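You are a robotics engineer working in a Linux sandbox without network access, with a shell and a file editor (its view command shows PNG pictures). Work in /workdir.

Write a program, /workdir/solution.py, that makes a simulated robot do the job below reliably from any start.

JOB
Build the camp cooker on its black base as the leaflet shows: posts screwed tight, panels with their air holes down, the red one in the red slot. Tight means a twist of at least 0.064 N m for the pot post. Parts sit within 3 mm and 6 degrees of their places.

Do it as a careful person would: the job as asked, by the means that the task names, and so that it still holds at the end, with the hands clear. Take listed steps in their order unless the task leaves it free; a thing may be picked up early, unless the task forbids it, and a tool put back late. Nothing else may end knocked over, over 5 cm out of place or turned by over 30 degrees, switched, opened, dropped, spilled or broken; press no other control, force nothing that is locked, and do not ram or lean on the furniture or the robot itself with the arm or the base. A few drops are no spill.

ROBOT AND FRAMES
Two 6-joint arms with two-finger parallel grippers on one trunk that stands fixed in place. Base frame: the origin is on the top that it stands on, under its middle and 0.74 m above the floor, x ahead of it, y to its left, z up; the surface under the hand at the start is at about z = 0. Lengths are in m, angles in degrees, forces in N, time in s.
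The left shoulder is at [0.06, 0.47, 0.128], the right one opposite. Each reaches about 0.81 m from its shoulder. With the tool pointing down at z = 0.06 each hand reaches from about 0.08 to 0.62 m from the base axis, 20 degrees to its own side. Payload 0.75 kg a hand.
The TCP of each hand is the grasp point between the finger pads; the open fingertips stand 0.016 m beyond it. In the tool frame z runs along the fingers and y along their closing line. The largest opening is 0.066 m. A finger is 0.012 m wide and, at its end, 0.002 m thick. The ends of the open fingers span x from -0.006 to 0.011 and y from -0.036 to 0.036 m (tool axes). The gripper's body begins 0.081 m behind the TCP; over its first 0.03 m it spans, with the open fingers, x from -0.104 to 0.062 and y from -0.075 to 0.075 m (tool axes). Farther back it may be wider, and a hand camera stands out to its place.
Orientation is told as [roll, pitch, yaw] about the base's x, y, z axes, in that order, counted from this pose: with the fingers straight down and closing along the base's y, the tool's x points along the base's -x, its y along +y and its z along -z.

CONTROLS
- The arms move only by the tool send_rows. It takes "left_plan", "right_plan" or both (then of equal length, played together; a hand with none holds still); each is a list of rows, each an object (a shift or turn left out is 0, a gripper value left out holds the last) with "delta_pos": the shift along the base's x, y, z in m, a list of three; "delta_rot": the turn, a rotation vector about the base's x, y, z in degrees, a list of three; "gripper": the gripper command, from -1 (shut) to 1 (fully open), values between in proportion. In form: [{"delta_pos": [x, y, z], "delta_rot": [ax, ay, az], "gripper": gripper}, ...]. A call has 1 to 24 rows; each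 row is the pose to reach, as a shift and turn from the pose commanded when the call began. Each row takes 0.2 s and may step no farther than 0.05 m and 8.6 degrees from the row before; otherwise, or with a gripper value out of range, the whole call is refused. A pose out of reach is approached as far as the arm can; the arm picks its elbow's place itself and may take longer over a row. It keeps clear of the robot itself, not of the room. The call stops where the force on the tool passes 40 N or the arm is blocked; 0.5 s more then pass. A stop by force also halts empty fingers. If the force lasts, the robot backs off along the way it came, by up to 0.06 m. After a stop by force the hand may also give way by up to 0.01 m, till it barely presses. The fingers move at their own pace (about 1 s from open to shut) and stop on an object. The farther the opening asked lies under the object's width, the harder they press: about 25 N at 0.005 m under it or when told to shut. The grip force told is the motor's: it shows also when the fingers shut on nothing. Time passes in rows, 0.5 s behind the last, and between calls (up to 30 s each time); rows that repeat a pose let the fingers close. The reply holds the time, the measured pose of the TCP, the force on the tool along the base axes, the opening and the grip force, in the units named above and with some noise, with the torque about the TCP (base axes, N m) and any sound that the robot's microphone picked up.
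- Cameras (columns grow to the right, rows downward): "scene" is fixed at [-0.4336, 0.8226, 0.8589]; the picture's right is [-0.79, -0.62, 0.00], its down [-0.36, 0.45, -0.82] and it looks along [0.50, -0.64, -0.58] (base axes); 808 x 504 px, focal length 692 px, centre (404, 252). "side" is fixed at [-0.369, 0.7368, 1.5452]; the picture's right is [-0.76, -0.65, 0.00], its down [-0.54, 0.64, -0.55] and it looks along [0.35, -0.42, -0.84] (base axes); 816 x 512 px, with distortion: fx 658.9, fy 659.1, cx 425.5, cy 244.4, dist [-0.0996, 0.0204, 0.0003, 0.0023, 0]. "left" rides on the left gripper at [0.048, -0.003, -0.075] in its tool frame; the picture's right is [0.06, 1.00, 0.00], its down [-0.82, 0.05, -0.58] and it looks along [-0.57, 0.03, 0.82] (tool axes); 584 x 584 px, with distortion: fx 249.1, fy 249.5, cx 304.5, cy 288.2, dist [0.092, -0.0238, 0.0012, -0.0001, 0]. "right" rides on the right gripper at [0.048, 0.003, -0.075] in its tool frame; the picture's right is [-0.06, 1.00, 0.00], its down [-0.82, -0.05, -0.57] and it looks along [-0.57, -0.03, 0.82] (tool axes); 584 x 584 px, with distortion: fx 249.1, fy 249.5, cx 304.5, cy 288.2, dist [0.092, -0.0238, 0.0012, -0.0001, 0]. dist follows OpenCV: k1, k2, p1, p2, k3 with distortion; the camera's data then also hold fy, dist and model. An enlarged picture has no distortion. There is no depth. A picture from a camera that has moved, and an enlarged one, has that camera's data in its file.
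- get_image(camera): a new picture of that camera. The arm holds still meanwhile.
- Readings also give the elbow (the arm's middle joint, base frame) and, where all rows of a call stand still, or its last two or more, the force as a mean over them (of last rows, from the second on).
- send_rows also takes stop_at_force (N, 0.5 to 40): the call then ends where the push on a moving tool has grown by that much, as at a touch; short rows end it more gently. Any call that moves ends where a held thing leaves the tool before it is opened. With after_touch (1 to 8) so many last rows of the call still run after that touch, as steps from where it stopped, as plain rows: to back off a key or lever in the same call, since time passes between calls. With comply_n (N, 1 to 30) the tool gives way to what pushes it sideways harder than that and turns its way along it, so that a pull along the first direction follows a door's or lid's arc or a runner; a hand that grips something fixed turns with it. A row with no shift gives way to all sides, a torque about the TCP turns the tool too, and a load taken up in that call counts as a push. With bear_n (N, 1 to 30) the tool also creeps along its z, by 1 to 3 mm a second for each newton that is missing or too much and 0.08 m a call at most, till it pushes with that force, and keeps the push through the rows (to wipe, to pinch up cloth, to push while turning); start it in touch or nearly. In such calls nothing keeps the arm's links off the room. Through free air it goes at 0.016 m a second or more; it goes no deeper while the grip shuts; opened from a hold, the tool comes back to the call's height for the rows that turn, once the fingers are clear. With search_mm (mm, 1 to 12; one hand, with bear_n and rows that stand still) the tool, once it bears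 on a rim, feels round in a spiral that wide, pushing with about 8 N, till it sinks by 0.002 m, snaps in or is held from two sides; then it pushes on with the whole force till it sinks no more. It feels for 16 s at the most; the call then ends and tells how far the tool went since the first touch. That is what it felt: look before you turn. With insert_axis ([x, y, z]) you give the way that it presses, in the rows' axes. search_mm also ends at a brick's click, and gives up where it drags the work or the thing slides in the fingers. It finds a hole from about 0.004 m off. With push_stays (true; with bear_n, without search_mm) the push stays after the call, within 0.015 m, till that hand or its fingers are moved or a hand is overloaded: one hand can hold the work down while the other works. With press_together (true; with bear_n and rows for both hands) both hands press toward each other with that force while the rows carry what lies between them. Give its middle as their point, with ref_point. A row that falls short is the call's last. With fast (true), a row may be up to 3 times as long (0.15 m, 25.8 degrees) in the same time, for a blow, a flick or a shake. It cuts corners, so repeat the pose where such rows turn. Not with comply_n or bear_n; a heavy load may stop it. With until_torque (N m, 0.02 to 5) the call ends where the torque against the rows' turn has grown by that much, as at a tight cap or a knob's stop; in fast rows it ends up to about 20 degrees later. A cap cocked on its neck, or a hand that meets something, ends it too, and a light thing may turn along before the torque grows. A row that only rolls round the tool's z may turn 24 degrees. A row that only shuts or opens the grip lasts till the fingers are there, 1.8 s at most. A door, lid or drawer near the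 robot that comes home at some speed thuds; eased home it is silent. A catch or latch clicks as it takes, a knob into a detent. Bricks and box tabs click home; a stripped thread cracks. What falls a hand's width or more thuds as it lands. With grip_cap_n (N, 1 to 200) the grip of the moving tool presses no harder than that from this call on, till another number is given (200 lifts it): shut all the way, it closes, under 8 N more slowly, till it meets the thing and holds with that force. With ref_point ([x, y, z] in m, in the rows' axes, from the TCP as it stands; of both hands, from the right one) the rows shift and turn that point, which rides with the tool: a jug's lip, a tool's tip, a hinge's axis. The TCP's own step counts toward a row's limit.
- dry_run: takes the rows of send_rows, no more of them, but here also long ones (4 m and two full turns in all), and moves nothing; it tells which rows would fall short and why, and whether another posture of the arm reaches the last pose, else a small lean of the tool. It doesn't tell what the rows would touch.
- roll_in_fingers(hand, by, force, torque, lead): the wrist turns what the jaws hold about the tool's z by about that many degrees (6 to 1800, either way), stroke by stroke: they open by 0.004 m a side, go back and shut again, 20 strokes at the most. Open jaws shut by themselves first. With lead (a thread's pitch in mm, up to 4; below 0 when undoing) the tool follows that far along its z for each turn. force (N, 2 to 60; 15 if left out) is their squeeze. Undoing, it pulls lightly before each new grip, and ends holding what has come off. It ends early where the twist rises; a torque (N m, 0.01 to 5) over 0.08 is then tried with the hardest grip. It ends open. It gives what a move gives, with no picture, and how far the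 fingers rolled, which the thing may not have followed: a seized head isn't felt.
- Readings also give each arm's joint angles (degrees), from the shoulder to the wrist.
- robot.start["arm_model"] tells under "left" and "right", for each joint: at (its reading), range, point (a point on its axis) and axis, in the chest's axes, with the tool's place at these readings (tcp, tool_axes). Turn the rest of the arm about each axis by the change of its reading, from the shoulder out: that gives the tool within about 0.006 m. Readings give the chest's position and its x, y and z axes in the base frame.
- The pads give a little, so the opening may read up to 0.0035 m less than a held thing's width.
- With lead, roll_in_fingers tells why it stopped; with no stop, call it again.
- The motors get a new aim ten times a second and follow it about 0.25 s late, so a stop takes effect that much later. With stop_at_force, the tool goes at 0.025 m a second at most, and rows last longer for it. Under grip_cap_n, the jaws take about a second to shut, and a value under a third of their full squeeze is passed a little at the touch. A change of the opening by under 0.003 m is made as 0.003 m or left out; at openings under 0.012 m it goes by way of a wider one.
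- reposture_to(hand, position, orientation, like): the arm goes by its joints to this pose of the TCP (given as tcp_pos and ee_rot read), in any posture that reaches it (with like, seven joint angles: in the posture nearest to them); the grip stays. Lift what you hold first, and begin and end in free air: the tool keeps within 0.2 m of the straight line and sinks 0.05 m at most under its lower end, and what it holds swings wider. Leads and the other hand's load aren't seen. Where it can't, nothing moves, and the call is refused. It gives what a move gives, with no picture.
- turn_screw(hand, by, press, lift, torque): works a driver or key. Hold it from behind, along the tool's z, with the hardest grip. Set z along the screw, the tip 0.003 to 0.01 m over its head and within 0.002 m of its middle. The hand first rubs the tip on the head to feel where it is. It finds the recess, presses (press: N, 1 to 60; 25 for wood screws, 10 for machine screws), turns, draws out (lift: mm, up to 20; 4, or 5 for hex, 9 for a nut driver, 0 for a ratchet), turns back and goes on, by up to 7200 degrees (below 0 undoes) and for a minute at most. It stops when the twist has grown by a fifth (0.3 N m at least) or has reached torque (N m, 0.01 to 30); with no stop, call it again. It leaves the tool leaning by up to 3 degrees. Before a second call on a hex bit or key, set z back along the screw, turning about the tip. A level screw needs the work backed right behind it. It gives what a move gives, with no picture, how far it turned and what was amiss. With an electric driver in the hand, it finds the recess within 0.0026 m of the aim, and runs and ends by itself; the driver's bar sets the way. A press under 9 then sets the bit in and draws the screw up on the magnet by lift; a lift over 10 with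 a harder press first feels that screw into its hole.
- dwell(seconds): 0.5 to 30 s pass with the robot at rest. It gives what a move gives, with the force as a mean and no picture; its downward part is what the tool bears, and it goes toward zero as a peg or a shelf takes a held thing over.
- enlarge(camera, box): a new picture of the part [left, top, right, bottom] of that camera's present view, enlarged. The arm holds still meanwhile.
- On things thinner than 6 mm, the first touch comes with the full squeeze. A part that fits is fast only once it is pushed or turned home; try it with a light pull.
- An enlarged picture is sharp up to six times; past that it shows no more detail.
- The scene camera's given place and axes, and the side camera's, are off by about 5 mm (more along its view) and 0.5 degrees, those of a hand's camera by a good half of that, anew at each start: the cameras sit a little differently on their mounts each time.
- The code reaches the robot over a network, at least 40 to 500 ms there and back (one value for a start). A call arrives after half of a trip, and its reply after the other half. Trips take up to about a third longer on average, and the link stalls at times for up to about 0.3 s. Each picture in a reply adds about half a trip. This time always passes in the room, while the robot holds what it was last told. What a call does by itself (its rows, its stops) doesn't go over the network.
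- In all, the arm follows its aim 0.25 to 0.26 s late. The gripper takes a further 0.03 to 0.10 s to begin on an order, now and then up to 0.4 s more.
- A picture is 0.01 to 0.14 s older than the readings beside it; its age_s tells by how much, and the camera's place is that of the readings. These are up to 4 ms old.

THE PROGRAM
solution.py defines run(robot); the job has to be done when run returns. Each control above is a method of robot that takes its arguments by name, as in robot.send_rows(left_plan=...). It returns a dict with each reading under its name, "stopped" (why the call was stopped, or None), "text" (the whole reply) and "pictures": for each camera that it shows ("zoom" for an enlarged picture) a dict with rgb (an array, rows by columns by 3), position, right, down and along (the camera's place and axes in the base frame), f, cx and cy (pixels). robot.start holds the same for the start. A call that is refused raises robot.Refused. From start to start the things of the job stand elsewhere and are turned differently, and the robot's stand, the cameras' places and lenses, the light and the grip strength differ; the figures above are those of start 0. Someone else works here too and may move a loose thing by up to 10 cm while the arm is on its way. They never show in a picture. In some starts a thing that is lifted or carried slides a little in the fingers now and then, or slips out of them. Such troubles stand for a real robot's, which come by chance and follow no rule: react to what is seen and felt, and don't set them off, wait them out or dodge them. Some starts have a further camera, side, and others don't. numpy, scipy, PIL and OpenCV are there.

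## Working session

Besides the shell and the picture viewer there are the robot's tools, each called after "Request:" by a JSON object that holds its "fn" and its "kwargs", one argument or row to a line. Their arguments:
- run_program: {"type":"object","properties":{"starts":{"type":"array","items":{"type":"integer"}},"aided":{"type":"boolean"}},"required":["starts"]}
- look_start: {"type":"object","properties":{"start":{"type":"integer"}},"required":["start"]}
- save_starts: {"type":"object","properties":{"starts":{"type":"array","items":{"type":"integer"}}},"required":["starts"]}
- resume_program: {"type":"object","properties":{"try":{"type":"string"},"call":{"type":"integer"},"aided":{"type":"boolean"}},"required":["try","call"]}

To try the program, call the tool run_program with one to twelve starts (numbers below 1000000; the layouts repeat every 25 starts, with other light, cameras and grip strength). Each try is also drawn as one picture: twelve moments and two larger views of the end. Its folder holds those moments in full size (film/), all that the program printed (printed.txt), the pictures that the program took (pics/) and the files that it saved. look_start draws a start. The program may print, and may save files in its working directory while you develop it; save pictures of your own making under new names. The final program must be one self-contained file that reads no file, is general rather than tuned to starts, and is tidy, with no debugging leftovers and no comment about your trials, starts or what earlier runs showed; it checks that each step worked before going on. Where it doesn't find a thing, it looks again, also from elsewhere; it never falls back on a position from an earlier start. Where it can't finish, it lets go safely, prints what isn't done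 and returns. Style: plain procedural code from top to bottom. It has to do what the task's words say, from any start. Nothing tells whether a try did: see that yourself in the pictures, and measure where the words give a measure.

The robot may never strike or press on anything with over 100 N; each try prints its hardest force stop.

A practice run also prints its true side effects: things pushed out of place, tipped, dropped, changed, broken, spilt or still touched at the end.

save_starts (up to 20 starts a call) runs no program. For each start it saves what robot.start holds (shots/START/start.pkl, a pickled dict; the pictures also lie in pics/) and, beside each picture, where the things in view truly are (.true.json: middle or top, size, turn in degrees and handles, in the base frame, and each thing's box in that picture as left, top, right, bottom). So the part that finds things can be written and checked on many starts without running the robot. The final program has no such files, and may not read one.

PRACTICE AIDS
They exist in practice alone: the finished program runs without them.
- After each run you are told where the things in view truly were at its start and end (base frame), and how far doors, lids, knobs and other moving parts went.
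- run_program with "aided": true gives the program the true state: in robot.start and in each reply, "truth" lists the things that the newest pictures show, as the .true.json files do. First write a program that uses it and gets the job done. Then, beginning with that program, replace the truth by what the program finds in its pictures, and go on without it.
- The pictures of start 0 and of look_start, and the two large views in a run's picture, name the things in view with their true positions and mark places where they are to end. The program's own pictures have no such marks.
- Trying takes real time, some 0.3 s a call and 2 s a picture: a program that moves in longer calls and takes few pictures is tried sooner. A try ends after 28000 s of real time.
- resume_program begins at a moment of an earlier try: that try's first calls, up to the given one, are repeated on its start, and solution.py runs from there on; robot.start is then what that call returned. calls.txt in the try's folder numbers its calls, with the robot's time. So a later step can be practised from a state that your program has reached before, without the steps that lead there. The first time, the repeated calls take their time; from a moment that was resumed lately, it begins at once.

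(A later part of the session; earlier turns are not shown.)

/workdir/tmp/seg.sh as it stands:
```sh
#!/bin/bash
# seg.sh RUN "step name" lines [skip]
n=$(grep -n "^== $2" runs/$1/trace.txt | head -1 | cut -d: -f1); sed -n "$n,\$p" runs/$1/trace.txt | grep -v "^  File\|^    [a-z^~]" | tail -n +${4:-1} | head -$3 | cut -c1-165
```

```bash
cd /workdir && tmp/seg.sh 047_start101 "post at 120" 60; grep -n "DROP" -A12 runs/047_start101/trace.txt | cut -c1-160 | head -40
```

```text
== post at 120 degrees c106 t262
 take post c106 t262 left cost 0.2 at [260.2 216.3 10.8] grip [0.0 0.0 56.0] lean 0
   grip   c107 t266 36 -> 36.0 0.2N
      fit124 c109 v[46] post share 0.90 n 91 at [260.98 215.63   9.33] tilt 0.1 d [ 0.5  -0.15  0.34 -0.15 -0.47  0.  ]
   creep  c110 t276 off [-0.4 0.5 -0.9 0.2 0.3 -0.0] z 74.4 F [-0.6 -1.0 0.8]
   settle c110 t276 off [-0.4 0.5 -0.9 0.2 0.3 -0.0] z 74.4 F [-0.6 -1.0 0.8]
   grip   c111 t278 0 -> 14.1 26.1N
   creep  c112 t280 off [-1.3 1.3 -1.1 -0.1 -0.1 -0.0] z 102.7 F [0.3 0.1 -2.1]
      fit125 c113 v[47] post share 0.89 n 90 at [260.22 216.09  38.51] tilt 0.9 d [ 0.71 -1.   -0.02 -0.78 -0.4   0.  ]
   creep  c114 t283 off [0.5 -3.0 2.6 -0.3 -0.0 -0.2] z 105.9 F [2.5 -2.1 -0.7]
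   grip   c115 t285 40 -> 40.2 0.1N
   DROP c116 t288 toward 171
dropped
 RECOVER post c116 t288 Lost('dropped') open 40.2
   settle c119 t293 off [-0.3 -0.5 -0.8 0.1 0.1 -0.2] z 102.9 F [-0.5 1.1 0.1]
   creep  c120 t296 off [2.5 -2.1 1.8 -0.3 0.1 0.2] z 75.6 F [0.0 -0.2 0.4]
   grip   c121 t298 56 -> 56.2 0.1N
      fit126 c124 v[48] post share 0.00 n 0 at [268.67 216.82   7.96] tilt 7.6 d [0. 0. 0. 0. 0. 0.]
      fit127 c124 v[48] post share 0.09 n 9 at [270.03 217.14  10.32] tilt 9.9 d [ 0.36 -2.18  1.07 -2.   -0.33 -0.06]
      fit128 c124 v[48] post share 0.00 n 0 at [268.13 215.95  10.52] tilt 10.1 d [0. 0. 0. 0. 0. 0.]
      fit129 c124 v[48] post share 0.05 n 5 at [257.23 209.25   1.75] tilt 14.8 d [-0.05  0.24  0.23 -0.03 -0.09  0.02]
      fit130 c124 v[48] post share 0.09 n 9 at [260.9  223.89  12.7 ] tilt 6.4 d [ 0.57  0.19 -0.07 -0.05 -0.41  0.04]
      fit131 c124 v[48] post share 0.00 n 0 at [265.05 208.79   7.12] tilt 12.8 d [-0.  0. -0.  0.  0.  0.]
      fit132 c124 v[48] post share 0.09 n 9 at [262.47 221.25   9.01] tilt 7.0 d [ 0.7  -2.14 -0.47 -1.39 -0.56  0.12]
      fit133 c127 v[48, 49] post share 0.09 n 17 at [264.39 213.11   4.01] tilt 9.7 d [ 0.29 -0.61  0.85 -0.35 -0.28 -0.07]
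      fit134 c127 v[48, 49] post share 0.00 n 0 at [263.69 211.8    8.03] tilt 10.9 d [ 2.2  -0.68 -0.51 -0.08 -2.13 -0.09]
      fit135 c127 v[48, 49] post share 0.04 n 7 at [262.69 211.72  10.26] tilt 10.6 d [ 1.52 -0.37 -0.25 -0.28 -1.27 -0.1 ]
      fit136 c127 v[48, 49] post share 0.06 n 8 at [264.94 211.99  -0.76] tilt 11.4 d [ 1.17 -0.51  0.12 -0.76 -0.65 -0.17]
      fit137 c127 v[48, 49] post share 0.00 n 0 at [265.41 212.75   2.35] tilt 13.6 d [ 3.11 -0.1  -0.31 -0.11 -3.04 -0.18]
      fit138 c127 v[48, 49] post share 0.13 n 27 at [263.58 211.82  -1.7 ] tilt 9.2 d [ 0.07 -0.69  1.59 -0.44  0.59 -0.05]
      fit139 c127 v[48, 49] post share 0.09 n 17 at [264.79 212.61   4.29] tilt 9.9 d [-0.63  0.16  1.75 -0.57  1.01 -0.05]
 look_for post c127 t315 [261.0 215.6 9.3]
   grip   c128 t320 66 -> 65.9 0.0N
   found [303.8 283.1 21.5] tilt 90
   truth [([0.27, 0.282, 0.017], 76.0, 90)]
 take post c135 t336 left cost 16.2 at [303.8 283.1 21.5] grip [2.0 0.0 56.0] lean 62
   grip   c136 t345 36 -> 36.0 0.0N
      fit140 c138 v[53] post share 0.86 n 76 at [305.4  283.92  16.83] tilt 90.3 d [-0.11  0.17 -0.6   0.12  0.58  0.08]
   creep  c139 t355 off [0.2 -1.0 8.3 0.0 -1.0 0.0] z 35.4 F [-10.1 3.9 26.6]
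   creep  c140 t359 off [0.2 1.3 -3.7 -0.3 -0.1 -0.2] z 70.2 F [0.3 -0.2 -1.5]
the fingers did not get round the post
 RECOVER post c140 t359 Trouble('the fingers did not get round the post') open 36.0
   grip   c141 t360 52 -> 52.0 0.0N
      fit141 c144 v[54] post share 0.94 n 91 at [304.34 282.96  14.68] tilt 90.2 d [ 0.25 -0.1  -0.47 -0.43 -1.96  0.53]
      fit142 c147 v[54, 55] post share 0.89 n 177 at [304.29 283.32  15.7 ] tilt 89.3 d [ 0.    0.19  0.39 -0.04 -0.19  0.14]
 take post c147 t377 left cost 44.4 at [304.3 283.3 15.7] grip [-2.0 0.0 56.0] lean 65
   grip   c148 t380 36 -> 36.0 0.0N
      fit143 c152 v[56] post share 0.90 n 81 at [304.8  283.42  15.53] tilt 89.3 d [-0.07 -0.07 -0.45  0.05  0.23 -0.27]
   creep  c153 t399 off [2.2 -0.7 4.4 0.1 -0.6 0.1] z 30.2 F [-4.1 1.0 15.6]
   creep  c154 t403 off [-1.2 0.0 -0.3 -0.4 -0.0 -0.1] z 66.6 F [0.1 -1.0 -1.1]
the fingers did not get round the post
 RECOVER post c154 t403 Trouble('the fingers did not get round the post') open 36.0
   grip   c155 t405 52 -> 52.0 0.1N
      fit144 c160 v[57] post share 0.89 n 90 at [304.59 283.56  15.16] tilt 89.9 d [-0.33  0.12 -0.83  0.46  2.09  0.02]
      fit145 c163 v[57, 58] post share 0.70 n 138 at [304.24 283.35  16.38] tilt 89.6 d [ 0.04  0.03 -0.44  0.17  0.76 -0.05]
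      fit146 c163 v[57, 58] post share 0.73 n 144 at [304.24 283.34  16.38] tilt 89.6 d [-0.13  0.35  0.26  0.12  0.56  0.16]
      fit147 c163 v[57, 58] post share 0.74 n 146 at [304.25 283.33  16.35] tilt 89.6 d [ 0.02  0.35  0.59 -0.04 -0.18  0.25]
      fit148 c163 v[57, 58] post share 0.72 n 142 at [304.24 283.35  16.38] tilt 89.6 d [ 0.09 -0.04 -1.29  0.26  1.2  -0.14]
      fit149 c163 v[57, 58] post share 0.72 n 143 at [304.25 283.34  16.38] tilt 89.6 d [ 0.02  0.05 -0.64  0.24  1.09 -0.08]
      fit150 c163 v[57, 58] post share 0.73 n 145 at [304.24 283.34  16.38] tilt 89.6 d [ 0.02  0.07  0.11 -0.   -0.02  0.08]
263:   DROP c116 t288 toward 171
264-dropped
265- RECOVER post c116 t288 Lost('dropped') open 40.2
266-   settle c119 t293 off [-0.3 -0.5 -0.8 0.1 0.1 -0.2] z 102.9 F [-0.5 1.1 0.1]
267-   creep  c120 t296 off [2.5 -2.1 1.8 -0.3 0.1 0.2] z 75.6 F [0.0 -0.2 0.4]
268-   grip   c121 t298 56 -> 56.2 0.1N
269-      fit126 c124 v[48] post share 0.00 n 0 at [268.67 216.82   7.96] tilt 7.6 d [0. 0. 0. 0. 0. 0.]
270-      fit127 c124 v[48] post share 0.09 n 9 at [270.03 217.14  10.32] tilt 9.9 d [ 0.36 -2.18  1.07 -2.   -0.33 -0.06]
271-      fit128 c124 v[48] post share 0.00 n 0 at [268.13 215.95  10.52] tilt 10.1 d [0. 0. 0. 0. 0. 0.]
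272-      fit129 c124 v[48] post share 0.05 n 5 at [257.23 209.25   1.75] tilt 14.8 d [-0.05  0.24  0.23 -0.03 -0.09  0.02]
273-      fit130 c124 v[48] post share 0.09 n 9 at [260.9  223.89  12.7 ] tilt 6.4 d [ 0.57  0.19 -0.07 -0.05 -0.41  0.04]
274-      fit131 c124 v[48] post share 0.00 n 0 at [265.05 208.79   7.12] tilt 12.8 d [-0.  0. -0.  0.  0.  0.]
275-      fit132 c124 v[48] post share 0.09 n 9 at [262.47 221.25   9.01] tilt 7.0 d [ 0.7  -2.14 -0.47 -1.39 -0.56  0.12]
```

```bash
cd /workdir && cat src/00_head.py; for s in 100 105 106 103; do echo "#### $s"; awk '/DROP/{f=1} f' runs/047_start$s/trace.txt | grep -v "base share\|^  File\|^    [a-z^~]" | awk '/tightening/{exit} {print}' | grep -v "share 0.[0-4]\|examine" | cut -c1-140 | head -75; done
```

```text
"""Builds the camp cooker with two soft arms, guided by the hand cameras."""
import itertools
from types import SimpleNamespace

import cv2
import numpy as np
from numpy.linalg import inv, norm
from scipy.spatial import ConvexHull
from scipy.spatial.transform import Rotation

MM = 0.001
DEG = np.pi / 180
FINGERS_DOWN = np.diag([-1.0, 1.0, -1.0])
JOINTS = [0, 1, 3, 4, 5, 6]
WIDEST = 0.066
EMPTY = 0.00025
TIP = 0.0166
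PAD = np.array([0.003, 0, 0.010])
CAMERA = np.array([0.048, 0, -0.075])
BODY = np.array(list(itertools.product(np.linspace(-0.104, 0.08, 8), np.linspace(-0.075, 0.075, 6), (-0.081, -0.14))))
MAT = 0.009
TRUNK = 0.05

cell = SimpleNamespace()
dice = np.random.default_rng(0)


class Trouble(Exception):
    """A step did not work."""


class Lost(Trouble):
    """A part is not where it was: somebody has moved it, or it has slipped out of the fingers."""


#### 100
   DROP c120 t242 toward 195
dropped
 RECOVER post c120 t242 Lost('dropped') open 40.3
   settle c122 t244 off [-0.8 -0.1 -0.5 0.2 0.4 -0.2] z 106.3 F [-1.1 1.7 -1.0]
   creep  c123 t247 off [1.5 -1.6 1.8 -0.2 0.2 -0.0] z 78.6 F [-0.7 -0.3 0.5]
   grip   c124 t248 56 -> 56.3 0.1N
      fit142 c127 v[47] post share 0.59 n 48 at [290.7  218.71  20.33] tilt 17.4 d [ 2.13 -0.02 -0.46 -0.01 -1.08 -0.09]
      fit143 c127 v[47] post share 0.63 n 54 at [290.71 218.73  20.05] tilt 17.2 d [-0.17 -0.11  0.6  -0.05  0.11 -0.01]
      fit144 c127 v[47] post share 0.56 n 44 at [290.66 218.67  20.87] tilt 17.6 d [ 1.83  0.07  2.29  0.07 -1.69 -0.11]
      fit145 c127 v[47] post share 0.61 n 53 at [290.65 218.72  20.24] tilt 17.2 d [ 0.1  -0.05 -0.02 -0.05 -0.14 -0.03]
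 look_for post c130 t263 [262.4 205.3 9.9]
   grip   c131 t267 66 -> 65.9 0.0N
   found [286.0 219.2 14.2] tilt 85
   truth [([0.331, 0.216, 0.017], -91.0, 90)]
 take post c137 t275 left cost 34.6 at [286.0 219.2 14.2] grip [-2.0 0.0 56.0] lean 55
   grip   c138 t283 36 -> 35.8 0.1N
      fit153 c140 v[52] post share 0.91 n 83 at [286.11 218.63  14.19] tilt 88.1 d [-0.18  0.11  0.69  0.04  2.15  0.06]
   [141 send_rows] stopped in row 8 (left hand): the force on the tool passed its limit at 42 N (the readings are from after the stop); the 
   creep  c141 t288 off [-2.3 -6.0 65.4 -1.5 -3.3 -0.1] z 90.6 F [-0.3 0.2 2.5]
   creep  c142 t291 off [-3.3 -6.0 21.9 -1.3 -1.1 -0.1] z 89.2 F [-7.6 2.2 26.0]
the fingers did not get round the post
 RECOVER post c142 t291 Trouble('the fingers did not get round the post') open 35.8
   grip   c143 t292 52 -> 52.2 0.3N
      fit154 c147 v[53] post share 0.98 n 94 at [286.14 218.86  15.72] tilt 90.4 d [ 0.07 -0.02 -0.2   0.01  0.79 -0.21]
      fit155 c150 v[53, 54] post share 0.88 n 143 at [286.16 218.76  15.25] tilt 89.4 d [ 0.13  0.05  0.3   0.01  0.79 -0.13]
 take post c150 t308 left cost 34.0 at [286.2 218.8 15.3] grip [2.0 0.0 48.0] lean 55
   grip   c151 t310 36 -> 35.8 0.1N
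      fit160 c155 v[55] post share 0.56 n 57 at [265.58 223.95  22.64] tilt 90.8 d [-2.06  0.26 -1.23 -0.01  0.1  -0.73]
      fit162 c155 v[55] post share 0.61 n 62 at [262.4  223.84  20.74] tilt 89.9 d [-0.81  0.1  -0.23  0.04  0.81 -0.38]
      fit169 c157 v[56] post share 0.55 n 39 at [232.32 233.45  20.22] tilt 89.1 d [-1.19  0.23 -0.84  0.02  0.26 -0.31]
the post is not where it was
 RECOVER post c157 t327 Lost('the post is not where it was') open 35.8
   grip   c158 t330 52 -> 51.8 0.1N
 look_for post c166 t352 [262.4 223.8 20.7]
   grip   c167 t356 66 -> 65.9 0.0N
   found [215.1 233.3 24.6] tilt 93
   truth [([0.26, 0.23, 0.017], -93.0, 90)]
 take post c173 t364 left cost 17.2 at [215.1 233.3 24.6] grip [-2.0 0.0 56.0] lean 55
   grip   c174 t372 36 -> 35.8 0.2N
      fit184 c176 v[62] post share 0.96 n 94 at [214.76 234.36  15.37] tilt 90.2 d [ 0.14 -0.17  0.16  0.02  0.37  0.16]
   creep  c177 t380 off [-1.0 -5.3 8.4 -0.5 -0.3 -0.4] z 32.1 F [-3.5 -1.7 19.5]
   creep  c178 t383 off [-4.0 0.3 -6.9 0.3 0.5 -1.0] z 58.9 F [-0.9 -3.4 -2.8]
the fingers did not get round the post
 RECOVER post c178 t383 Trouble('the fingers did not get round the post') open 35.8
   grip   c179 t384 52 -> 51.8 0.1N
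      fit185 c183 v[63] post share 0.97 n 95 at [214.68 234.23  15.83] tilt 91.0 d [ 0.34  0.27  0.67  0.02  0.46 -0.31]
      fit186 c186 v[63, 64] post share 0.84 n 135 at [214.64 234.13  15.22] tilt 89.5 d [ 0.24 -0.1   0.08  0.    0.01  0.01]
 take post c186 t400 left cost 18.5 at [214.6 234.1 15.2] grip [2.0 0.0 56.0] lean 62
   grip   c187 t402 36 -> 35.8 0.0N
      fit187 c191 v[65] post share 0.86 n 87 at [214.89 234.14  15.91] tilt 89.7 d [ 0.13  0.11  0.36  0.01  0.19 -0.13]
   creep  c192 t418 off [-0.4 -0.8 -0.7 -0.1 0.2 -0.4] z 27.7 F [0.7 0.2 0.9]
   settle c192 t418 off [-0.4 -0.8 -0.7 -0.1 0.2 -0.4] z 27.7 F [0.7 0.2 0.9]
   grip   c193 t420 0 -> 14.1 24.3N
   creep  c194 t422 off [-0.6 -0.2 -2.2 0.0 -0.1 -0.1] z 55.0 F [0.3 -0.1 -3.1]
      fit188 c195 v[66] post share 0.88 n 89 at [214.44 234.28  43.57] tilt 89.6 d [ 0.05 -0.21 -0.29 -0.11 -0.16  0.24]
 put c195 t422 [-23.5 40.7 14.0]
      fit191 c199 v[68] post share 0.93 n 94 at [306.47 -10.62  46.57] tilt 0.2 d [ 0.11  0.01 -0.42  0.19  0.15  0.03]
   creep  c200 t433 off [1.0 0.3 -3.3 0.5 0.1 0.1] z 88.1 F [-0.4 0.8 0.1]
   settle c202 t435 off [-0.3 0.1 0.4 0.0 -0.0 -0.2] z 91.6 F [0.7 -2.4 -2.9]
   off_seat beside 0.3 above 10.9 tilt 0.0
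   creep  c203 t437 off [-0.8 -1.9 6.6 -0.5 -0.5 -0.4] z 85.3 F [-1.2 2.1 4.8]
   off_seat beside 2.0 above 4.7 tilt 0.7
      fit192 c204 v[69] post share 0.89 n 90 at [306.6  -14.4   27.16] tilt 0.5 d [-0.16  0.22 -0.05  0.23  0.19  0.04]
   off_seat beside 1.9 above 4.7 tilt 0.5
   creep  c205 t439 off [-0.8 0.6 -2.5 0.3 0.1 -0.0] z 91.8 F [-0.3 0.3 -3.0]
      fit195 c207 v[71] post share 0.90 n 91 at [305.88 -11.94  33.84] tilt 0.2 d [ 0.03  0.   -0.01  0.03 -0.01  0.01]
   creep  c208 t440 off [0.7 0.4 0.7 -0.3 0.3 0.1] z 92.6 F [-0.4 3.1 -0.4]
   settle c208 t440 off [0.4 0.1 0.7 -0.3 0.3 0.1] z 92.6 F [-0.4 3.1 -0.4]
   off_seat beside 0.9 above 11.2 tilt 0.4
   creep  c209 t442 off [0.2 -2.0 5.9 -0.4 -0.6 -0.0] z 85.1 F [-1.4 2.1 3.4]
   off_seat beside 1.9 above 3.9 tilt 0.7
      fit196 c210 v[72] post share 0.84 n 85 at [307.1  -13.55  26.72] tilt 1.0 d [-1.05  1.2  -0.16  1.29  1.16  0.23]
      fit197 c210 v[72] post share 0.84 n 85 at [307.12 -13.58  26.65] tilt 1.0 d [-1.03  1.18 -0.23  1.31  1.2   0.22]
   off_seat beside 2.3 above 3.7 tilt 1.0
   creep  c211 t444 off [0.3 -2.7 0.8 0.0 -0.1 -0.3] z 95.5 F [0.8 -2.5 -2.0]
#### 105
   DROP c123 t255 toward -57
dropped
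 RECOVER post c123 t255 Lost('dropped') open 40.3
   settle c126 t259 off [-0.1 1.0 -0.4 -0.0 0.1 -0.0] z 102.3 F [1.4 -1.3 -0.2]
   creep  c127 t262 off [-0.3 -0.1 -1.2 0.6 0.4 0.3] z 71.4 F [0.0 0.5 1.6]
   grip   c128 t263 56 -> 56.1 0.0N
      fit126 c131 v[47] post share 0.51 n 50 at [231.28 261.48  -4.63] tilt 20.4 d [-0.31 -0.19 -2.38  0.36 -0.3  -0.16]
 look_for post c134 t278 [269.2 258.6 9.7]
   grip   c135 t283 66 -> 66.0 0.1N
   found [231.1 265.9 25.4] tilt 91
   truth [([0.251, 0.229, 0.017], 36.0, 90)]
 take post c141 t296 left cost 4.5 at [231.1 265.9 25.4] grip [-2.0 0.0 56.0] lean 65
   grip   c142 t304 36 -> 36.0 0.1N
      fit134 c144 v[52] post share 0.96 n 88 at [230.7  264.78  15.25] tilt 89.5 d [ 0.15  0.18 -1.27 -0.3  -0.23 -0.2 ]
   creep  c145 t313 off [-0.8 -0.8 0.0 0.1 0.3 0.1] z 25.6 F [-0.7 -0.8 0.3]
   settle c145 t313 off [-0.8 -0.8 0.0 0.1 0.3 0.1] z 25.6 F [-0.7 -0.8 0.3]
   grip   c146 t315 0 -> 14.2 25.7N
   creep  c147 t317 off [-1.6 2.1 -3.6 0.1 0.0 0.1] z 51.8 F [0.3 0.5 -2.9]
      fit135 c148 v[53] post share 0.92 n 82 at [228.91 266.21  38.69] tilt 86.2 d [-0.04 -0.42 -3.57 -2.97 -2.06  0.27]
 put c148 t317 [-23.5 40.7 14.0]
the left hand cannot reach [0.31 0.05 0.11]
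 RECOVER post c148 t317 Trouble('the left hand cannot reach [0.31 0.05 0.11]') open 14.2
   settle c149 t319 off [0.1 -0.1 0.1 -0.1 -0.1 -0.2] z 55.6 F [-1.0 0.7 -2.4]
   creep  c150 t322 off [3.4 1.1 3.8 0.2 -0.1 0.3] z 29.2 F [1.2 -0.4 4.5]
   grip   c151 t324 30 -> 30.0 0.1N
      fit136 c154 v[54] post share 0.91 n 82 at [238.97 269.85  14.59] tilt 89.0 d [-0.12 -0.26 -0.21  0.25  0.19  0.19]
      fit137 c157 v[54, 55] post share 0.86 n 155 at [238.72 270.08  14.98] tilt 90.1 d [-0.14  0.11 -0.7  -0.21 -0.16  0.09]
 take post c157 t338 left cost 6.9 at [238.7 270.1 15.0] grip [-2.0 0.0 56.0] lean 55
   grip   c158 t341 36 -> 36.0 0.1N
      fit138 c160 v[56] post share 0.96 n 89 at [238.88 269.05  15.54] tilt 89.9 d [ 0.16  0.1  -0.24 -0.19 -0.14 -0.12]
   creep  c161 t351 off [2.3 -1.3 5.5 -0.1 -0.8 -0.2] z 29.8 F [-2.9 -2.0 15.4]
   creep  c162 t354 off [-0.6 2.3 -5.1 -0.0 0.1 -0.1] z 61.4 F [0.1 -0.5 -1.2]
the fingers did not get round the post
 RECOVER post c162 t354 Trouble('the fingers did not get round the post') open 36.0
   grip   c163 t356 52 -> 52.1 0.0N
      fit139 c166 v[57] post share 0.94 n 85 at [238.9  269.97  14.51] tilt 89.0 d [ 0.03 -0.04 -0.68 -0.43 -0.32  0.04]
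      fit140 c169 v[57, 58] post share 0.94 n 169 at [238.77 269.87  15.1 ] tilt 89.9 d [ 0.13 -0.15 -0.04  0.37  0.28 -0.  ]
 take post c169 t370 left cost 10.9 at [238.8 269.9 15.1] grip [-2.0 0.0 56.0] lean 55
   grip   c170 t373 36 -> 36.0 0.1N
      fit141 c172 v[59] post share 0.94 n 87 at [238.78 269.06  15.23] tilt 89.6 d [ 0.03  0.23 -0.27  0.87  0.65 -0.05]
   creep  c173 t383 off [1.6 -1.3 5.4 -0.0 -0.7 -0.0] z 29.7 F [-2.7 0.3 11.9]
   creep  c174 t386 off [0.5 -0.0 -4.2 -0.1 0.4 -0.5] z 62.3 F [0.6 0.1 -0.9]
the fingers did not get round the post
 RECOVER post c174 t386 Trouble('the fingers did not get round the post') open 36.0
   grip   c175 t388 52 -> 52.1 0.0N
      fit142 c178 v[60] post share 0.96 n 86 at [238.99 270.11  13.89] tilt 88.4 d [ 0.08  0.01 -0.89 -0.72 -0.54 -0.07]
      fit143 c181 v[60, 61] post share 0.92 n 165 at [238.79 269.98  14.9 ] tilt 90.0 d [-0.06 -0.14  0.04  0.32  0.24  0.13]
 take post c181 t402 left cost 14.8 at [238.8 270.0 14.9] grip [-2.0 0.0 56.0] lean 55
   grip   c182 t405 36 -> 36.0 0.1N
      fit144 c184 v[62] post share 0.94 n 91 at [238.73 269.04  15.3 ] tilt 89.6 d [ 0.11  0.13  0.16  1.43  1.07 -0.07]
   creep  c185 t414 off [0.5 -1.0 5.6 0.3 -0.5 0.5] z 29.8 F [-1.5 0.7 9.8]
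   settle c188 t418 off [1.3 -0.5 4.7 -0.2 -0.8 0.3] z 29.0 F [-4.4 1.1 25.6]
   grip   c189 t419 0 -> 14.2 26.4N
   creep  c190 t422 off [-5.4 3.6 -17.5 0.7 3.4 -1.3] z 41.3 F [-0.8 0.8 -3.2]
      fit145 c191 v[63] post share 0.92 n 83 at [234.36 273.67  30.3 ] tilt 92.2 d [-0.35 -0.23  0.28  0.17  0.39  0.26]
 put c191 t422 [-23.5 40.7 14.0]
      fit148 c195 v[65] post share 0.93 n 84 at [315.35  37.85  45.93] tilt 0.3 d [-0.06  0.06  0.04  0.15  0.16  0.  ]
   creep  c196 t434 off [0.6 1.4 -1.0 0.3 0.4 0.0] z 97.5 F [-0.6 0.8 -0.9]
   settle c197 t436 off [0.7 -0.1 -1.2 0.2 -0.0 -0.5] z 97.3 F [-0.2 0.0 -0.1]
   off_seat beside 0.7 above 9.3 tilt 0.2
   creep  c198 t437 off [0.5 -0.5 2.0 -0.3 -0.3 -0.2] z 87.9 F [4.8 -6.4 -0.5]
   off_seat beside 0.6 above 0.0 tilt 0.4
      fit149 c199 v[66] post share 0.92 n 83 at [317.1   38.32  22.88] tilt 0.3 d [-0.15 -0.01 -0.02  0.02  0.17 -0.05]
   off_seat beside 0.6 above 0.0 tilt 0.3
 release c199 t437
   creep  c200 t439 off [-0.0 -0.2 0.6 0.0 -0.3 -0.3] z 89.5 F [0.2 -0.7 -2.6]
   grip   c201 t441 27 -> 26.1 0.0N
   creep  c202 t443 off [-0.7 2.3 -0.8 0.3 -0.1 -0.2] z 131.0 F [0.3 0.8 -0.7]
      fit152 c204 v[68] post share 0.94 n 87 at [317.23  38.8   22.86] tilt 1.2 d [-0.75  0.58  0.19  0.53  0.81 -0.  ]
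   off_seat beside 1.0 above -0.4 tilt 1.2
 seated True c204 t443
   TRUTH post [0.2 0.7 0.5] yaw 35.0 tilt 0 base [0.335, -0.005, 0.02] -89.0 panels []
   off_seat beside 1.0 above -0.4 tilt 1.2
## checkpoint 06 at call 204 clock 443.3
#### 106
   DROP c99 t203 toward 72
dropped
 RECOVER post c99 t203 Lost('dropped') open 39.9
   settle c102 t207 off [0.3 -0.4 -0.4 0.3 0.1 -0.2] z 103.9 F [-1.0 0.2 0.8]
   creep  c103 t209 off [-0.6 -0.7 0.4 0.2 0.2 -0.3] z 74.8 F [0.8 -0.3 0.9]
   grip   c104 t211 56 -> 55.9 0.1N
 look_for post c110 t226 [265.3 153.8 9.4]
   grip   c111 t230 66 -> 65.8 0.1N
   found [235.9 140.1 21.1] tilt 89
   truth [([0.259, 0.171, 0.017], 145.0, 90)]
 take post c117 t238 left cost 1.5 at [265.0 209.2 9.2] grip [0.0 0.0 56.0] lean 22
   grip   c118 t246 36 -> 35.8 0.1N
      fit124 c120 v[45] post share 0.87 n 89 at [265.03 209.43   9.1 ] tilt 0.2 d [ 0.08  0.08  1.04 -0.53 -0.43 -0.  ]
   creep  c121 t254 off [0.2 -1.1 -0.3 0.3 -0.0 -0.2] z 75.2 F [0.0 0.4 0.9]
   settle c124 t257 off [-0.3 2.1 -0.3 0.3 0.0 0.1] z 75.2 F [0.0 0.6 -1.4]
   grip   c125 t259 0 -> 13.9 32.6N
   creep  c126 t261 off [-1.0 1.3 -2.0 -0.0 -0.1 -0.2] z 104.4 F [1.0 0.6 -2.9]
      fit125 c127 v[46] post share 0.89 n 91 at [264.07 209.73  38.03] tilt 1.0 d [ 0.18 -0.38  0.72 -0.39 -0.25  0.  ]
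 put c127 t261 [47.0 0.0 14.0]
      fit128 c130 v[48] post share 0.85 n 87 at [383.65 -49.01  41.57] tilt 0.5 d [ 0.    0.07 -0.03  0.02 -0.03  0.01]
   creep  c131 t268 off [1.0 -0.3 4.7 -0.1 -0.1 -0.0] z 104.8 F [3.1 -4.2 -0.2]
   settle c132 t269 off [0.4 -0.4 0.1 -0.1 -0.1 -0.0] z 100.2 F [2.7 -4.7 -1.1]
   off_seat beside 0.3 above 10.6 tilt 0.2
   creep  c133 t271 off [-0.5 -0.3 3.5 -0.3 -0.2 -0.1] z 91.1 F [-0.5 -1.3 0.4]
   off_seat beside 0.6 above 1.5 tilt 0.4
   creep  c134 t272 off [-0.1 -0.6 4.6 -0.5 -0.2 0.1] z 90.8 F [1.2 -0.7 0.4]
      fit129 c135 v[49] post share 0.82 n 84 at [384.09 -50.36  23.96] tilt 0.6 d [ 0.25  0.74  0.06  0.67 -0.31  0.13]
      fit130 c135 v[49] post share 0.82 n 84 at [384.08 -50.36  23.94] tilt 0.6 d [ 0.25  0.75  0.04  0.7  -0.29  0.13]
   off_seat beside 0.8 above 1.0 tilt 0.6
 release c135 t272
   creep  c136 t274 off [0.2 0.7 -0.8 0.1 0.2 0.1] z 90.8 F [1.6 -0.2 -0.8]
   grip   c137 t275 27 -> 27.0 0.1N
   creep  c138 t278 off [-1.1 0.3 0.1 -0.5 -0.1 -0.1] z 136.9 F [0.1 0.1 -1.1]
      fit133 c140 v[51] post share 0.84 n 85 at [384.06 -50.13  23.76] tilt 0.4 d [ 0.14 -0.03  0.32 -0.15 -0.23  0.  ]
   off_seat beside 0.2 above 0.5 tilt 0.4
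 seated True c140 t278
   TRUTH post [-0.0 0.0 0.5] yaw -89.0 tilt 0 base [0.335, -0.055, 0.02] -90.0 panels []
   off_seat beside 0.2 above 0.5 tilt 0.4
## checkpoint 05 at call 140 clock 277.9
== post at 120 degrees c140 t278
 take post c140 t278 left cost 4.4 at [235.9 140.1 21.1] grip [-2.0 0.0 63.0] lean 55
   grip   c141 t280 36 -> 36.0 0.0N
      fit134 c144 v[52] post share 0.94 n 91 at [236.12 140.84  15.65] tilt 90.6 d [ 0.1   0.19  0.05 -0.22  0.15  0.02]
   creep  c145 t293 off [3.5 -9.3 16.2 -2.5 -2.7 -1.8] z 39.5 F [-8.9 3.8 24.6]
   creep  c146 t295 off [-2.2 2.9 -9.0 1.2 1.2 1.0] z 49.8 F [0.1 -1.1 -1.8]
the fingers did not get round the post
 RECOVER post c146 t295 Trouble('the fingers did not get round the post') open 36.0
   grip   c147 t297 52 -> 52.0 0.1N
      fit135 c151 v[53] post share 0.88 n 90 at [235.33 140.09  14.16] tilt 90.9 d [-0.17 -0.3  -1.33 -0.14  0.1  -0.12]
      fit136 c154 v[53, 54] post share 0.89 n 164 at [235.77 140.86  15.37] tilt 89.6 d [ 0.12  0.1   0.42  0.26 -0.18  0.13]
 take post c154 t315 left cost 4.4 at [235.8 140.9 15.4] grip [2.0 0.0 63.0] lean 55
   grip   c155 t317 36 -> 36.0 0.1N
      fit137 c158 v[55] post share 0.88 n 89 at [235.94 140.23  15.69] tilt 90.2 d [ 0.14  0.24 -0.02  0.23 -0.16 -0.  ]
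   creep  c159 t330 off [0.8 -2.7 4.9 -0.8 -0.9 -0.7] z 32.3 F [-4.4 0.4 9.2]
   settle c162 t332 off [-0.2 -3.6 3.3 -0.6 -0.6 -0.6] z 30.7 F [-4.6 -5.0 19.4]
   grip   c163 t334 0 -> 13.9 33.1N
   creep  c164 t336 off [-1.5 11.3 -14.5 2.7 2.5 2.5] z 46.1 F [-0.2 -0.8 -2.9]
      fit138 c165 v[56] post share 0.70 n 71 at [237.26 150.46  30.31] tilt 89.1 d [ 0.27  0.43 -0.22  0.36 -0.23 -0.01]
      fit139 c165 v[56] post share 0.70 n 71 at [237.29 150.51  30.32] tilt 89.1 d [ 0.3   0.48 -0.21  0.38 -0.25 -0.01]
      fit140 c165 v[56] post share 0.75 n 76 at [236.95 149.73  29.93] tilt 89.3 d [-0.04 -0.3  -0.6   0.17 -0.19  0.08]
      fit141 c165 v[56] post share 0.75 n 76 at [236.97 149.87  30.11] tilt 89.3 d [-0.03 -0.16 -0.42  0.12 -0.17  0.04]
 put c165 t336 [-23.5 40.7 14.0]
      fit144 c169 v[58] post share 0.79 n 80 at [316.58  -7.62  46.63] tilt 0.2 d [-0.15  0.01 -1.2   0.06 -0.05  0.02]
      fit145 c169 v[58] post share 0.81 n 82 at [316.61  -7.61  46.47] tilt 0.2 d [-0.12  0.02 -1.36  0.05  0.01  0.02]
      fit146 c169 v[58] post share 0.81 n 82 at [316.61  -7.61  46.45] tilt 0.2 d [-0.12  0.02 -1.38  0.04  0.02  0.02]
   creep  c170 t348 off [-0.1 0.5 -1.8 0.1 0.2 0.1] z 95.0 F [0.3 1.6 0.3]
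   settle c170 t348 off [-0.3 0.7 -1.9 0.1 0.2 0.1] z 95.0 F [0.3 1.6 0.3]
   off_seat beside 0.5 above 8.6 tilt 0.2
   creep  c171 t350 off [-0.1 -0.1 2.1 0.0 0.2 0.1] z 86.4 F [-0.4 0.1 1.9]
   off_seat beside 0.1 above 0.1 tilt 0.2
      fit147 c172 v[59] post share 0.84 n 85 at [313.38  -9.96  22.5 ] tilt 0.1 d [ 0.29 -0.06 -0.33 -0.1  -0.12 -0.05]
      fit148 c172 v[59] post share 0.83 n 84 at [313.39  -9.96  22.47] tilt 0.1 d [ 0.3  -0.06 -0.36 -0.11 -0.11 -0.05]
   off_seat beside 0.2 above -0.4 tilt 0.1
 release c172 t350
   creep  c173 t351 off [0.0 -0.0 -0.8 -0.0 -0.0 -0.0] z 86.5 F [2.4 0.8 -3.8]
#### 103
   DROP c100 t201 toward 57
dropped
 RECOVER post c100 t201 Lost('dropped') open 40.1
   settle c104 t205 off [-0.3 0.4 -2.5 0.4 0.5 -0.0] z 103.5 F [-0.7 0.1 0.2]
   creep  c105 t208 off [0.0 -0.2 0.8 0.1 0.3 -0.1] z 76.9 F [0.5 0.8 1.6]
   grip   c106 t209 56 -> 55.9 0.1N
      fit118 c109 v[41] post share 0.55 n 53 at [278.79 158.54  15.07] tilt 8.8 d [-0.06 -0.04 -0.05 -0.04  0.03 -0.01]
 look_for post c112 t225 [280.3 148.3 8.9]
   grip   c113 t229 66 -> 66.0 0.1N
   found [265.4 146.7 16.5] tilt 86
   truth [([0.242, 0.188, 0.017], -169.0, 90)]
 take post c119 t237 left cost 1.9 at [280.4 204.0 9.8] grip [0.0 0.0 56.0] lean 30
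   grip   c120 t245 36 -> 36.0 0.1N
      fit128 c122 v[46] post share 0.92 n 93 at [281.34 202.73   8.24] tilt 0.1 d [ 0.42 -0.43 -0.77  0.11  0.21  0.  ]
   creep  c123 t252 off [0.3 -0.7 -0.4 -0.1 -0.0 0.0] z 74.0 F [-0.9 0.1 0.1]
   settle c123 t252 off [0.3 -0.7 -0.4 -0.1 -0.0 0.0] z 74.0 F [-0.9 0.1 0.1]
   grip   c124 t254 0 -> 14.2 27.0N
   creep  c125 t256 off [-1.0 1.1 -0.2 0.1 0.0 -0.4] z 103.5 F [-0.3 -0.3 -2.9]
      fit129 c126 v[47] post share 0.93 n 94 at [280.68 203.58  38.77] tilt 0.3 d [ 0.21 -0.09  0.51 -0.01 -0.12  0.02]
 put c126 t256 [47.0 0.0 14.0]
      fit132 c129 v[49] post share 0.92 n 93 at [395.94 -58.69  48.65] tilt 0.4 d [-0.04  0.09  0.03  0.09  0.02  0.01]
   creep  c130 t264 off [-0.7 -0.4 1.4 0.1 -0.1 -0.3] z 100.0 F [-0.7 -0.2 -0.8]
   settle c130 t264 off [-0.6 -0.3 1.4 0.1 -0.1 -0.3] z 100.0 F [-0.7 -0.2 -0.8]
   off_seat beside 0.9 above 11.9 tilt 0.1
   creep  c131 t266 off [0.3 -0.4 1.7 0.1 -0.0 -0.1] z 87.8 F [-2.7 3.4 8.7]
   off_seat beside 0.5 above -0.3 tilt 0.1
      fit133 c132 v[50] post share 0.89 n 90 at [396.43 -58.33  22.74] tilt 0.2 d [-0.04 -0.05 -0.06 -0.03  0.06 -0.02]
   off_seat beside 0.6 above -0.4 tilt 0.2
 release c132 t266
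   creep  c133 t267 off [-0.5 1.0 -0.5 0.2 0.3 0.1] z 88.3 F [-2.0 1.5 -1.1]
   grip   c134 t268 27 -> 26.2 0.0N
   creep  c135 t270 off [0.5 0.1 -4.7 0.3 0.3 0.0] z 128.9 F [0.3 0.4 -1.6]
      fit136 c137 v[52] post share 0.88 n 90 at [396.05 -57.26  22.93] tilt 0.2 d [ 0.09 -0.05  0.09 -0.01 -0.02  0.  ]
   off_seat beside 0.3 above -0.2 tilt 0.2
 seated True c137 t270
   TRUTH post [-0.0 1.0 0.5] yaw -105.0 tilt 0 base [0.335, -0.055, 0.02] -90.0 panels []
   off_seat beside 0.3 above -0.2 tilt 0.2
## checkpoint 05 at call 137 clock 270.5
== post at 120 degrees c137 t270
 take post c137 t270 left cost 0.7 at [265.4 146.7 16.5] grip [2.0 0.0 56.0] lean 55
   grip   c138 t273 36 -> 36.0 0.0N
      fit137 c140 v[53] post share 0.85 n 86 at [265.58 145.74  15.79] tilt 90.1 d [-0.31 -0.07  0.91 -0.71 -0.13 -0.34]
   creep  c141 t282 off [-1.6 -2.2 1.0 -0.3 0.2 -0.7] z 28.6 F [0.0 -0.7 1.8]
   settle c144 t285 off [0.5 0.3 -0.2 -0.1 0.1 0.6] z 27.4 F [-3.7 7.6 9.3]
   grip   c145 t287 0 -> 14.2 26.9N
   creep  c146 t289 off [0.0 2.0 -1.5 0.0 0.2 0.4] z 55.8 F [0.6 -1.1 -3.4]
      fit138 c147 v[54] post share 0.88 n 87 at [269.94 148.39  44.57] tilt 89.8 d [-0.02 -0.36  0.68  0.03  0.01  0.05]
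 put c147 t289 [-23.5 40.7 14.0]
      fit141 c151 v[56] post share 0.90 n 89 at [333.28 -23.96  60.38] tilt 4.8 d [ 0.18  0.02 -0.26  0.03  0.01  0.01]
   creep  c152 t301 off [-0.6 -0.4 -1.4 0.3 -0.3 -0.7] z 91.3 F [-0.2 -1.0 -0.1]
   settle c152 t301 off [-0.4 -0.2 -1.4 0.3 -0.3 -0.7] z 91.3 F [-0.2 -1.0 -0.1]
   off_seat beside 0.9 above 9.1 tilt 0.4
   creep  c153 t303 off [-0.1 -0.1 2.1 0.1 -0.1 -0.2] z 82.4 F [-1.5 2.8 1.2]
   off_seat beside 0.2 above 0.1 tilt 0.2
      fit142 c154 v[57] post share 0.84 n 83 at [324.97 -15.29  23.37] tilt 0.1 d [-0.13 -0.04  0.06 -0.05  0.07 -0.01]
      fit143 c154 v[57] post share 0.83 n 82 at [324.99 -15.29  23.37] tilt 0.1 d [-0.1  -0.04  0.06 -0.04  0.05 -0.01]
   off_seat beside 0.3 above 0.2 tilt 0.1
 release c154 t303
   creep  c155 t304 off [0.3 -0.2 -1.0 0.0 0.1 -0.0] z 82.5 F [0.6 -1.8 -4.0]
   grip   c156 t305 27 -> 26.2 0.1N
   creep  c157 t308 off [0.6 -0.3 0.2 0.1 -0.1 0.2] z 129.8 F [-0.4 0.4 -1.5]
      fit146 c159 v[59] post share 0.87 n 88 at [324.97 -15.41  22.92] tilt 0.2 d [ 0.18  0.19  0.62  0.19 -0.33 -0.  ]
   off_seat beside 0.3 above -0.4 tilt 0.2
 seated True c159 t308
   TRUTH post [-0.5 0.3 0.5] yaw 169.0 tilt 0 base [0.335, -0.055, 0.02] -90.0 panels []
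   off_seat beside 0.3 above -0.4 tilt 0.2
## checkpoint 06 at call 159 clock 307.9
```

```bash
cd /workdir && cat tmp/slipouts.py; python3 tmp/slipouts.py 2>&1 | tail -40; cat src/30_see.py | sed -n '1,140p'
```

```text
import pickle,glob,sys,numpy as np
tot=0
for f in sorted(sum([glob.glob(f'/workdir/runs/{r}_start*/log.pkl') for r in sys.argv[1:]],[])):
    d=pickle.load(open(f,'rb')); L=d['log']; tot+=1
    for i,e in enumerate(L):
        r=e['r']
        if r.get('stopped') and 'left the tool' in r['stopped']:
            h='left' if 'left_plan' in e['args'] else 'right'; p=np.array(r[h+'_tcp_pos'])
            near=lambda T: sorted(T or [],key=lambda t:np.linalg.norm(np.array(t['centre'])-p))[:1]
            j=i-1
            while j>0 and not L[j]['args'].get('grip_cap_n'): j-=1
            b=[t for t in L[i-1]['r'].get('truth') or [] if t['name']!='cooker base']; q=np.array([x['r'][h+'_tcp_pos'] for x in L[:i] if h+'_tcp_pos' in x['r']][-1])
            b=sorted(b,key=lambda t:np.linalg.norm((np.array(t['centre'])-q)[:2]))[:1]
            after=[t for t in L[min(i+2,len(L)-1)]['r'].get('truth') or [] if b and t['name']==b[0]['name']]
            print(f.split('/')[-2],e['n'],'calls since grip',i-j,r['stopped'][:30],'tcp',q.round(3),'->',p.round(3),[(t['name'],t['centre'],t['tilt']) for t in b],'=>',[(t['centre'],t['yaw'],t['tilt']) for t in near(after)])
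print(tot)
0
# ---------------------------------------------------------------- shapes
# An edge sample is a row: point (3), direction (3), and which side is brighter (+1, -1, or 0 for either).


def line(start, end, count, bright=0):
    start, end = np.array(start, float), np.array(end, float)
    points = start + (end - start) * ((np.arange(count) + 0.5) / count)[:, None]
    return np.c_[points, np.tile(unit(end - start), (count, 1)), np.full(count, bright)]


def circle(radius, z, count, centre=(0, 0), bright=0):
    a = 2 * np.pi * (np.arange(count) + 0.5) / count
    return np.c_[centre[0] + radius * np.cos(a), centre[1] + radius * np.sin(a), np.full(count, z),
                 -np.sin(a), np.cos(a), np.zeros(count), np.full(count, bright)]


def moved(pose, edges):
    return np.c_[apply(pose, edges[:, :3]), edges[:, 3:6] @ pose[:3, :3].T, edges[:, 6]]


def flanks(low, high, eye, count):
    """The two outline lines of a cone, given by (radius, z) at its ends, as seen from the eye."""
    radius_at_eye = low[0] + (high[0] - low[0]) * (eye[2] - low[1]) / (high[1] - low[1])
    cosine = radius_at_eye / (np.hypot(eye[0], eye[1]) + 1e-9)
    if abs(cosine) >= 0.97:
        return np.zeros((0, 7))
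    angles = bearing(eye) + np.array([1, -1]) * np.arccos(cosine)
    return np.concatenate([line(*[(r * np.cos(a), r * np.sin(a), z) for r, z in (low, high)], count) for a in angles])


def behind_hull(planes, points, eye):
    """Which points a convex solid hides from the eye."""
    height, rate = points @ planes[:, :3].T + planes[:, 3], (eye - points) @ planes[:, :3].T
    crossing = -height / np.where(np.abs(rate) < 1e-12, 1e-12, rate)
    enters = np.where(rate < 0, crossing, 0).max(1)
    leaves = np.where(rate >= 0, crossing, 1).min(1)
    return np.maximum(enters, 0.004) < leaves


def behind_lathe(profile, points, eye):
    """Which points a surface of revolution, given as (radius, z) corners, hides from the eye."""
    ray = eye - points
    hidden = np.zeros(len(points), bool)
    for (r0, z0), (r1, z1) in zip(profile[:-1], profile[1:]):
        if abs(z1 - z0) < 1e-9:
            t = (z0 - points[:, 2]) / (ray[:, 2] + 1e-12)
            radius = norm(points[:, :2] + t[:, None] * ray[:, :2], axis=1)
            hidden |= (t > 0.004) & (t < 1) & (radius > min(r0, r1)) & (radius < max(r0, r1))
            continue
        slope = (r1 - r0) / (z1 - z0)
        radius, growth = r0 + slope * (points[:, 2] - z0), slope * ray[:, 2]
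        a = (ray[:, :2] ** 2).sum(1) - growth ** 2 + 1e-15
        b = (points[:, :2] * ray[:, :2]).sum(1) - radius * growth
        square = b * b - a * ((points[:, :2] ** 2).sum(1) - radius ** 2)
        for side in (1, -1):
            t = (-b + side * np.sqrt(np.abs(square))) / a
            z = points[:, 2] + t * ray[:, 2]
            hidden |= (square > 1e-13) & (t > 0.004) & (t < 1) & (z > min(z0, z1)) & (z < max(z0, z1))
    return hidden


def shape(name, edges, profile=(), cones=(), hulls=(), handle=()):
    """A thing's marked edges, the cones and handle whose outlines show, and the solids that hide what lies behind."""
    edges, handle = np.concatenate(edges), np.reshape(handle, (-1, 3)) * MM
    return SimpleNamespace(name=name, edges=edges, handle=handle, points=np.r_[edges[:, :3], handle],
                           profile=np.array(profile) * MM, cones=np.array(cones) * MM,
                           hulls=[np.unique(ConvexHull(hull).equations.round(7), axis=0) for hull in hulls])


def hidden_by(thing, pose, points, eye):
    points, eye = apply(inv(pose), points), apply(inv(pose), eye)
    hidden = behind_lathe(thing.profile, points, eye)
    for planes in thing.hulls:
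        hidden |= behind_hull(planes, points, eye)
    return hidden


def own_edges(thing, eye):
    """The edge samples of a thing that show from an eye given in the thing's frame."""
    outline = [flanks(low, high, eye, max(3, int((high[1] - low[1]) / 0.003))) for low, high in thing.cones]
    for a, b in zip(thing.handle, thing.handle[1:]):
        aside = HANDLE_RADIUS * unit(np.cross(b - a, eye - a))
        outline += [line(a + aside, b + aside, 4), line(a - aside, b - aside, 4)]
    edges = np.concatenate([thing.edges] + outline)
    return edges[~hidden_by(thing, np.eye(4), edges[:, :3], eye)]


def finger_shape(side):
    """One finger, its pad at y = 0."""
    def at(*corners):
        return np.array(corners) * [MM, side * MM, MM]
    edges = [line(*at((7.5, 0.22, 16.63), (-1.0, 0.18, 16.59)), 10, -side),
             line(*at((8.29, 3.12, 16), (17.0, 21.3, -26.7)), 15, side),
             line(*at((-1.54, 0.18, 16.59), (-25.16, 6.82, -47.8)), 18, -side)]
    wedge = at((10.5, 0.6, 17.2), (-2.2, 0.6, 17.2), (10.5, 4, 17.2), (-2.2, 4, 17.2),
               (26, 5.5, -45), (-29, 6, -55), (22, 30, -42), (-29, 30, -55))
    root = at((29, 5.5, -45), (29, 38, -45), (36, 6, -56), (36, 38, -56), (-29, 6, -50), (-29, 38, -50),
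              (25, 6, -80), (25, 60, -80), (-29, 6, -80), (-29, 60, -80))
    return shape("finger", edges, hulls=[wedge, root])


def base_shape():
    """The base, its red slot toward -x: the bright tops of the slots, the pan's seat and the studs."""
    edges = [circle(0.03400, 0.0149, 48, bright=-1), circle(0.03685, 0.0149, 48, bright=1)]
    for k in range(6):
        slot = [line((x, -0.037, 0.022), (x, 0.037, 0.022), 14, bright)
                for x, bright in ((0.07234, -1), (0.07463, 1), (0.08139, -1), (0.08362, 1))]
        if k != 3:
            slot += [line((0.074, side * y, 0.022), (0.083, side * y, 0.022), 3, side * bright)
                     for y, bright in ((0.04057, 1), (0.04186, -1)) for side in (1, -1)]
        edges.append(moved(spin(k * 60 * DEG), np.concatenate(slot)))
    edges += [circle(0.002, 0.019, 8, spin(k * 120 * DEG)[:2, 0] * STUD_RADIUS, 1) for k in range(3)]
    return shape("base", edges)


HANDLE_RADIUS = 0.0028
STUD_RADIUS = 0.047
SLOT_RADIUS = 0.078
PLATE = 0.010
FINGERS = {side: finger_shape(side) for side in (1, -1)}
BASE = base_shape()

#PARTS

# ---------------------------------------------------------------- seeing


def pixels(view, points):
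    """Picture coordinates of points given in the camera's frame."""
    depth = np.maximum(points[..., 2], 1e-3)
    x, y = points[..., 0] / depth, points[..., 1] / depth
    if view.dist is not None:
        k1, k2, p1, p2, k3 = view.dist
        r = np.minimum(x * x + y * y, 3.0)
        grow = 1 + r * (k1 + r * (k2 + r * k3))
        x, y = x * grow + 2 * p1 * x * y + p2 * (r + 2 * x * x), y * grow + p1 * (r + 2 * y * y) + 2 * p2 * x * y
    return np.stack([view.fx * x + view.cx, view.fy * y + view.cy], -1)


def in_picture(view, spots, margin=4):
```

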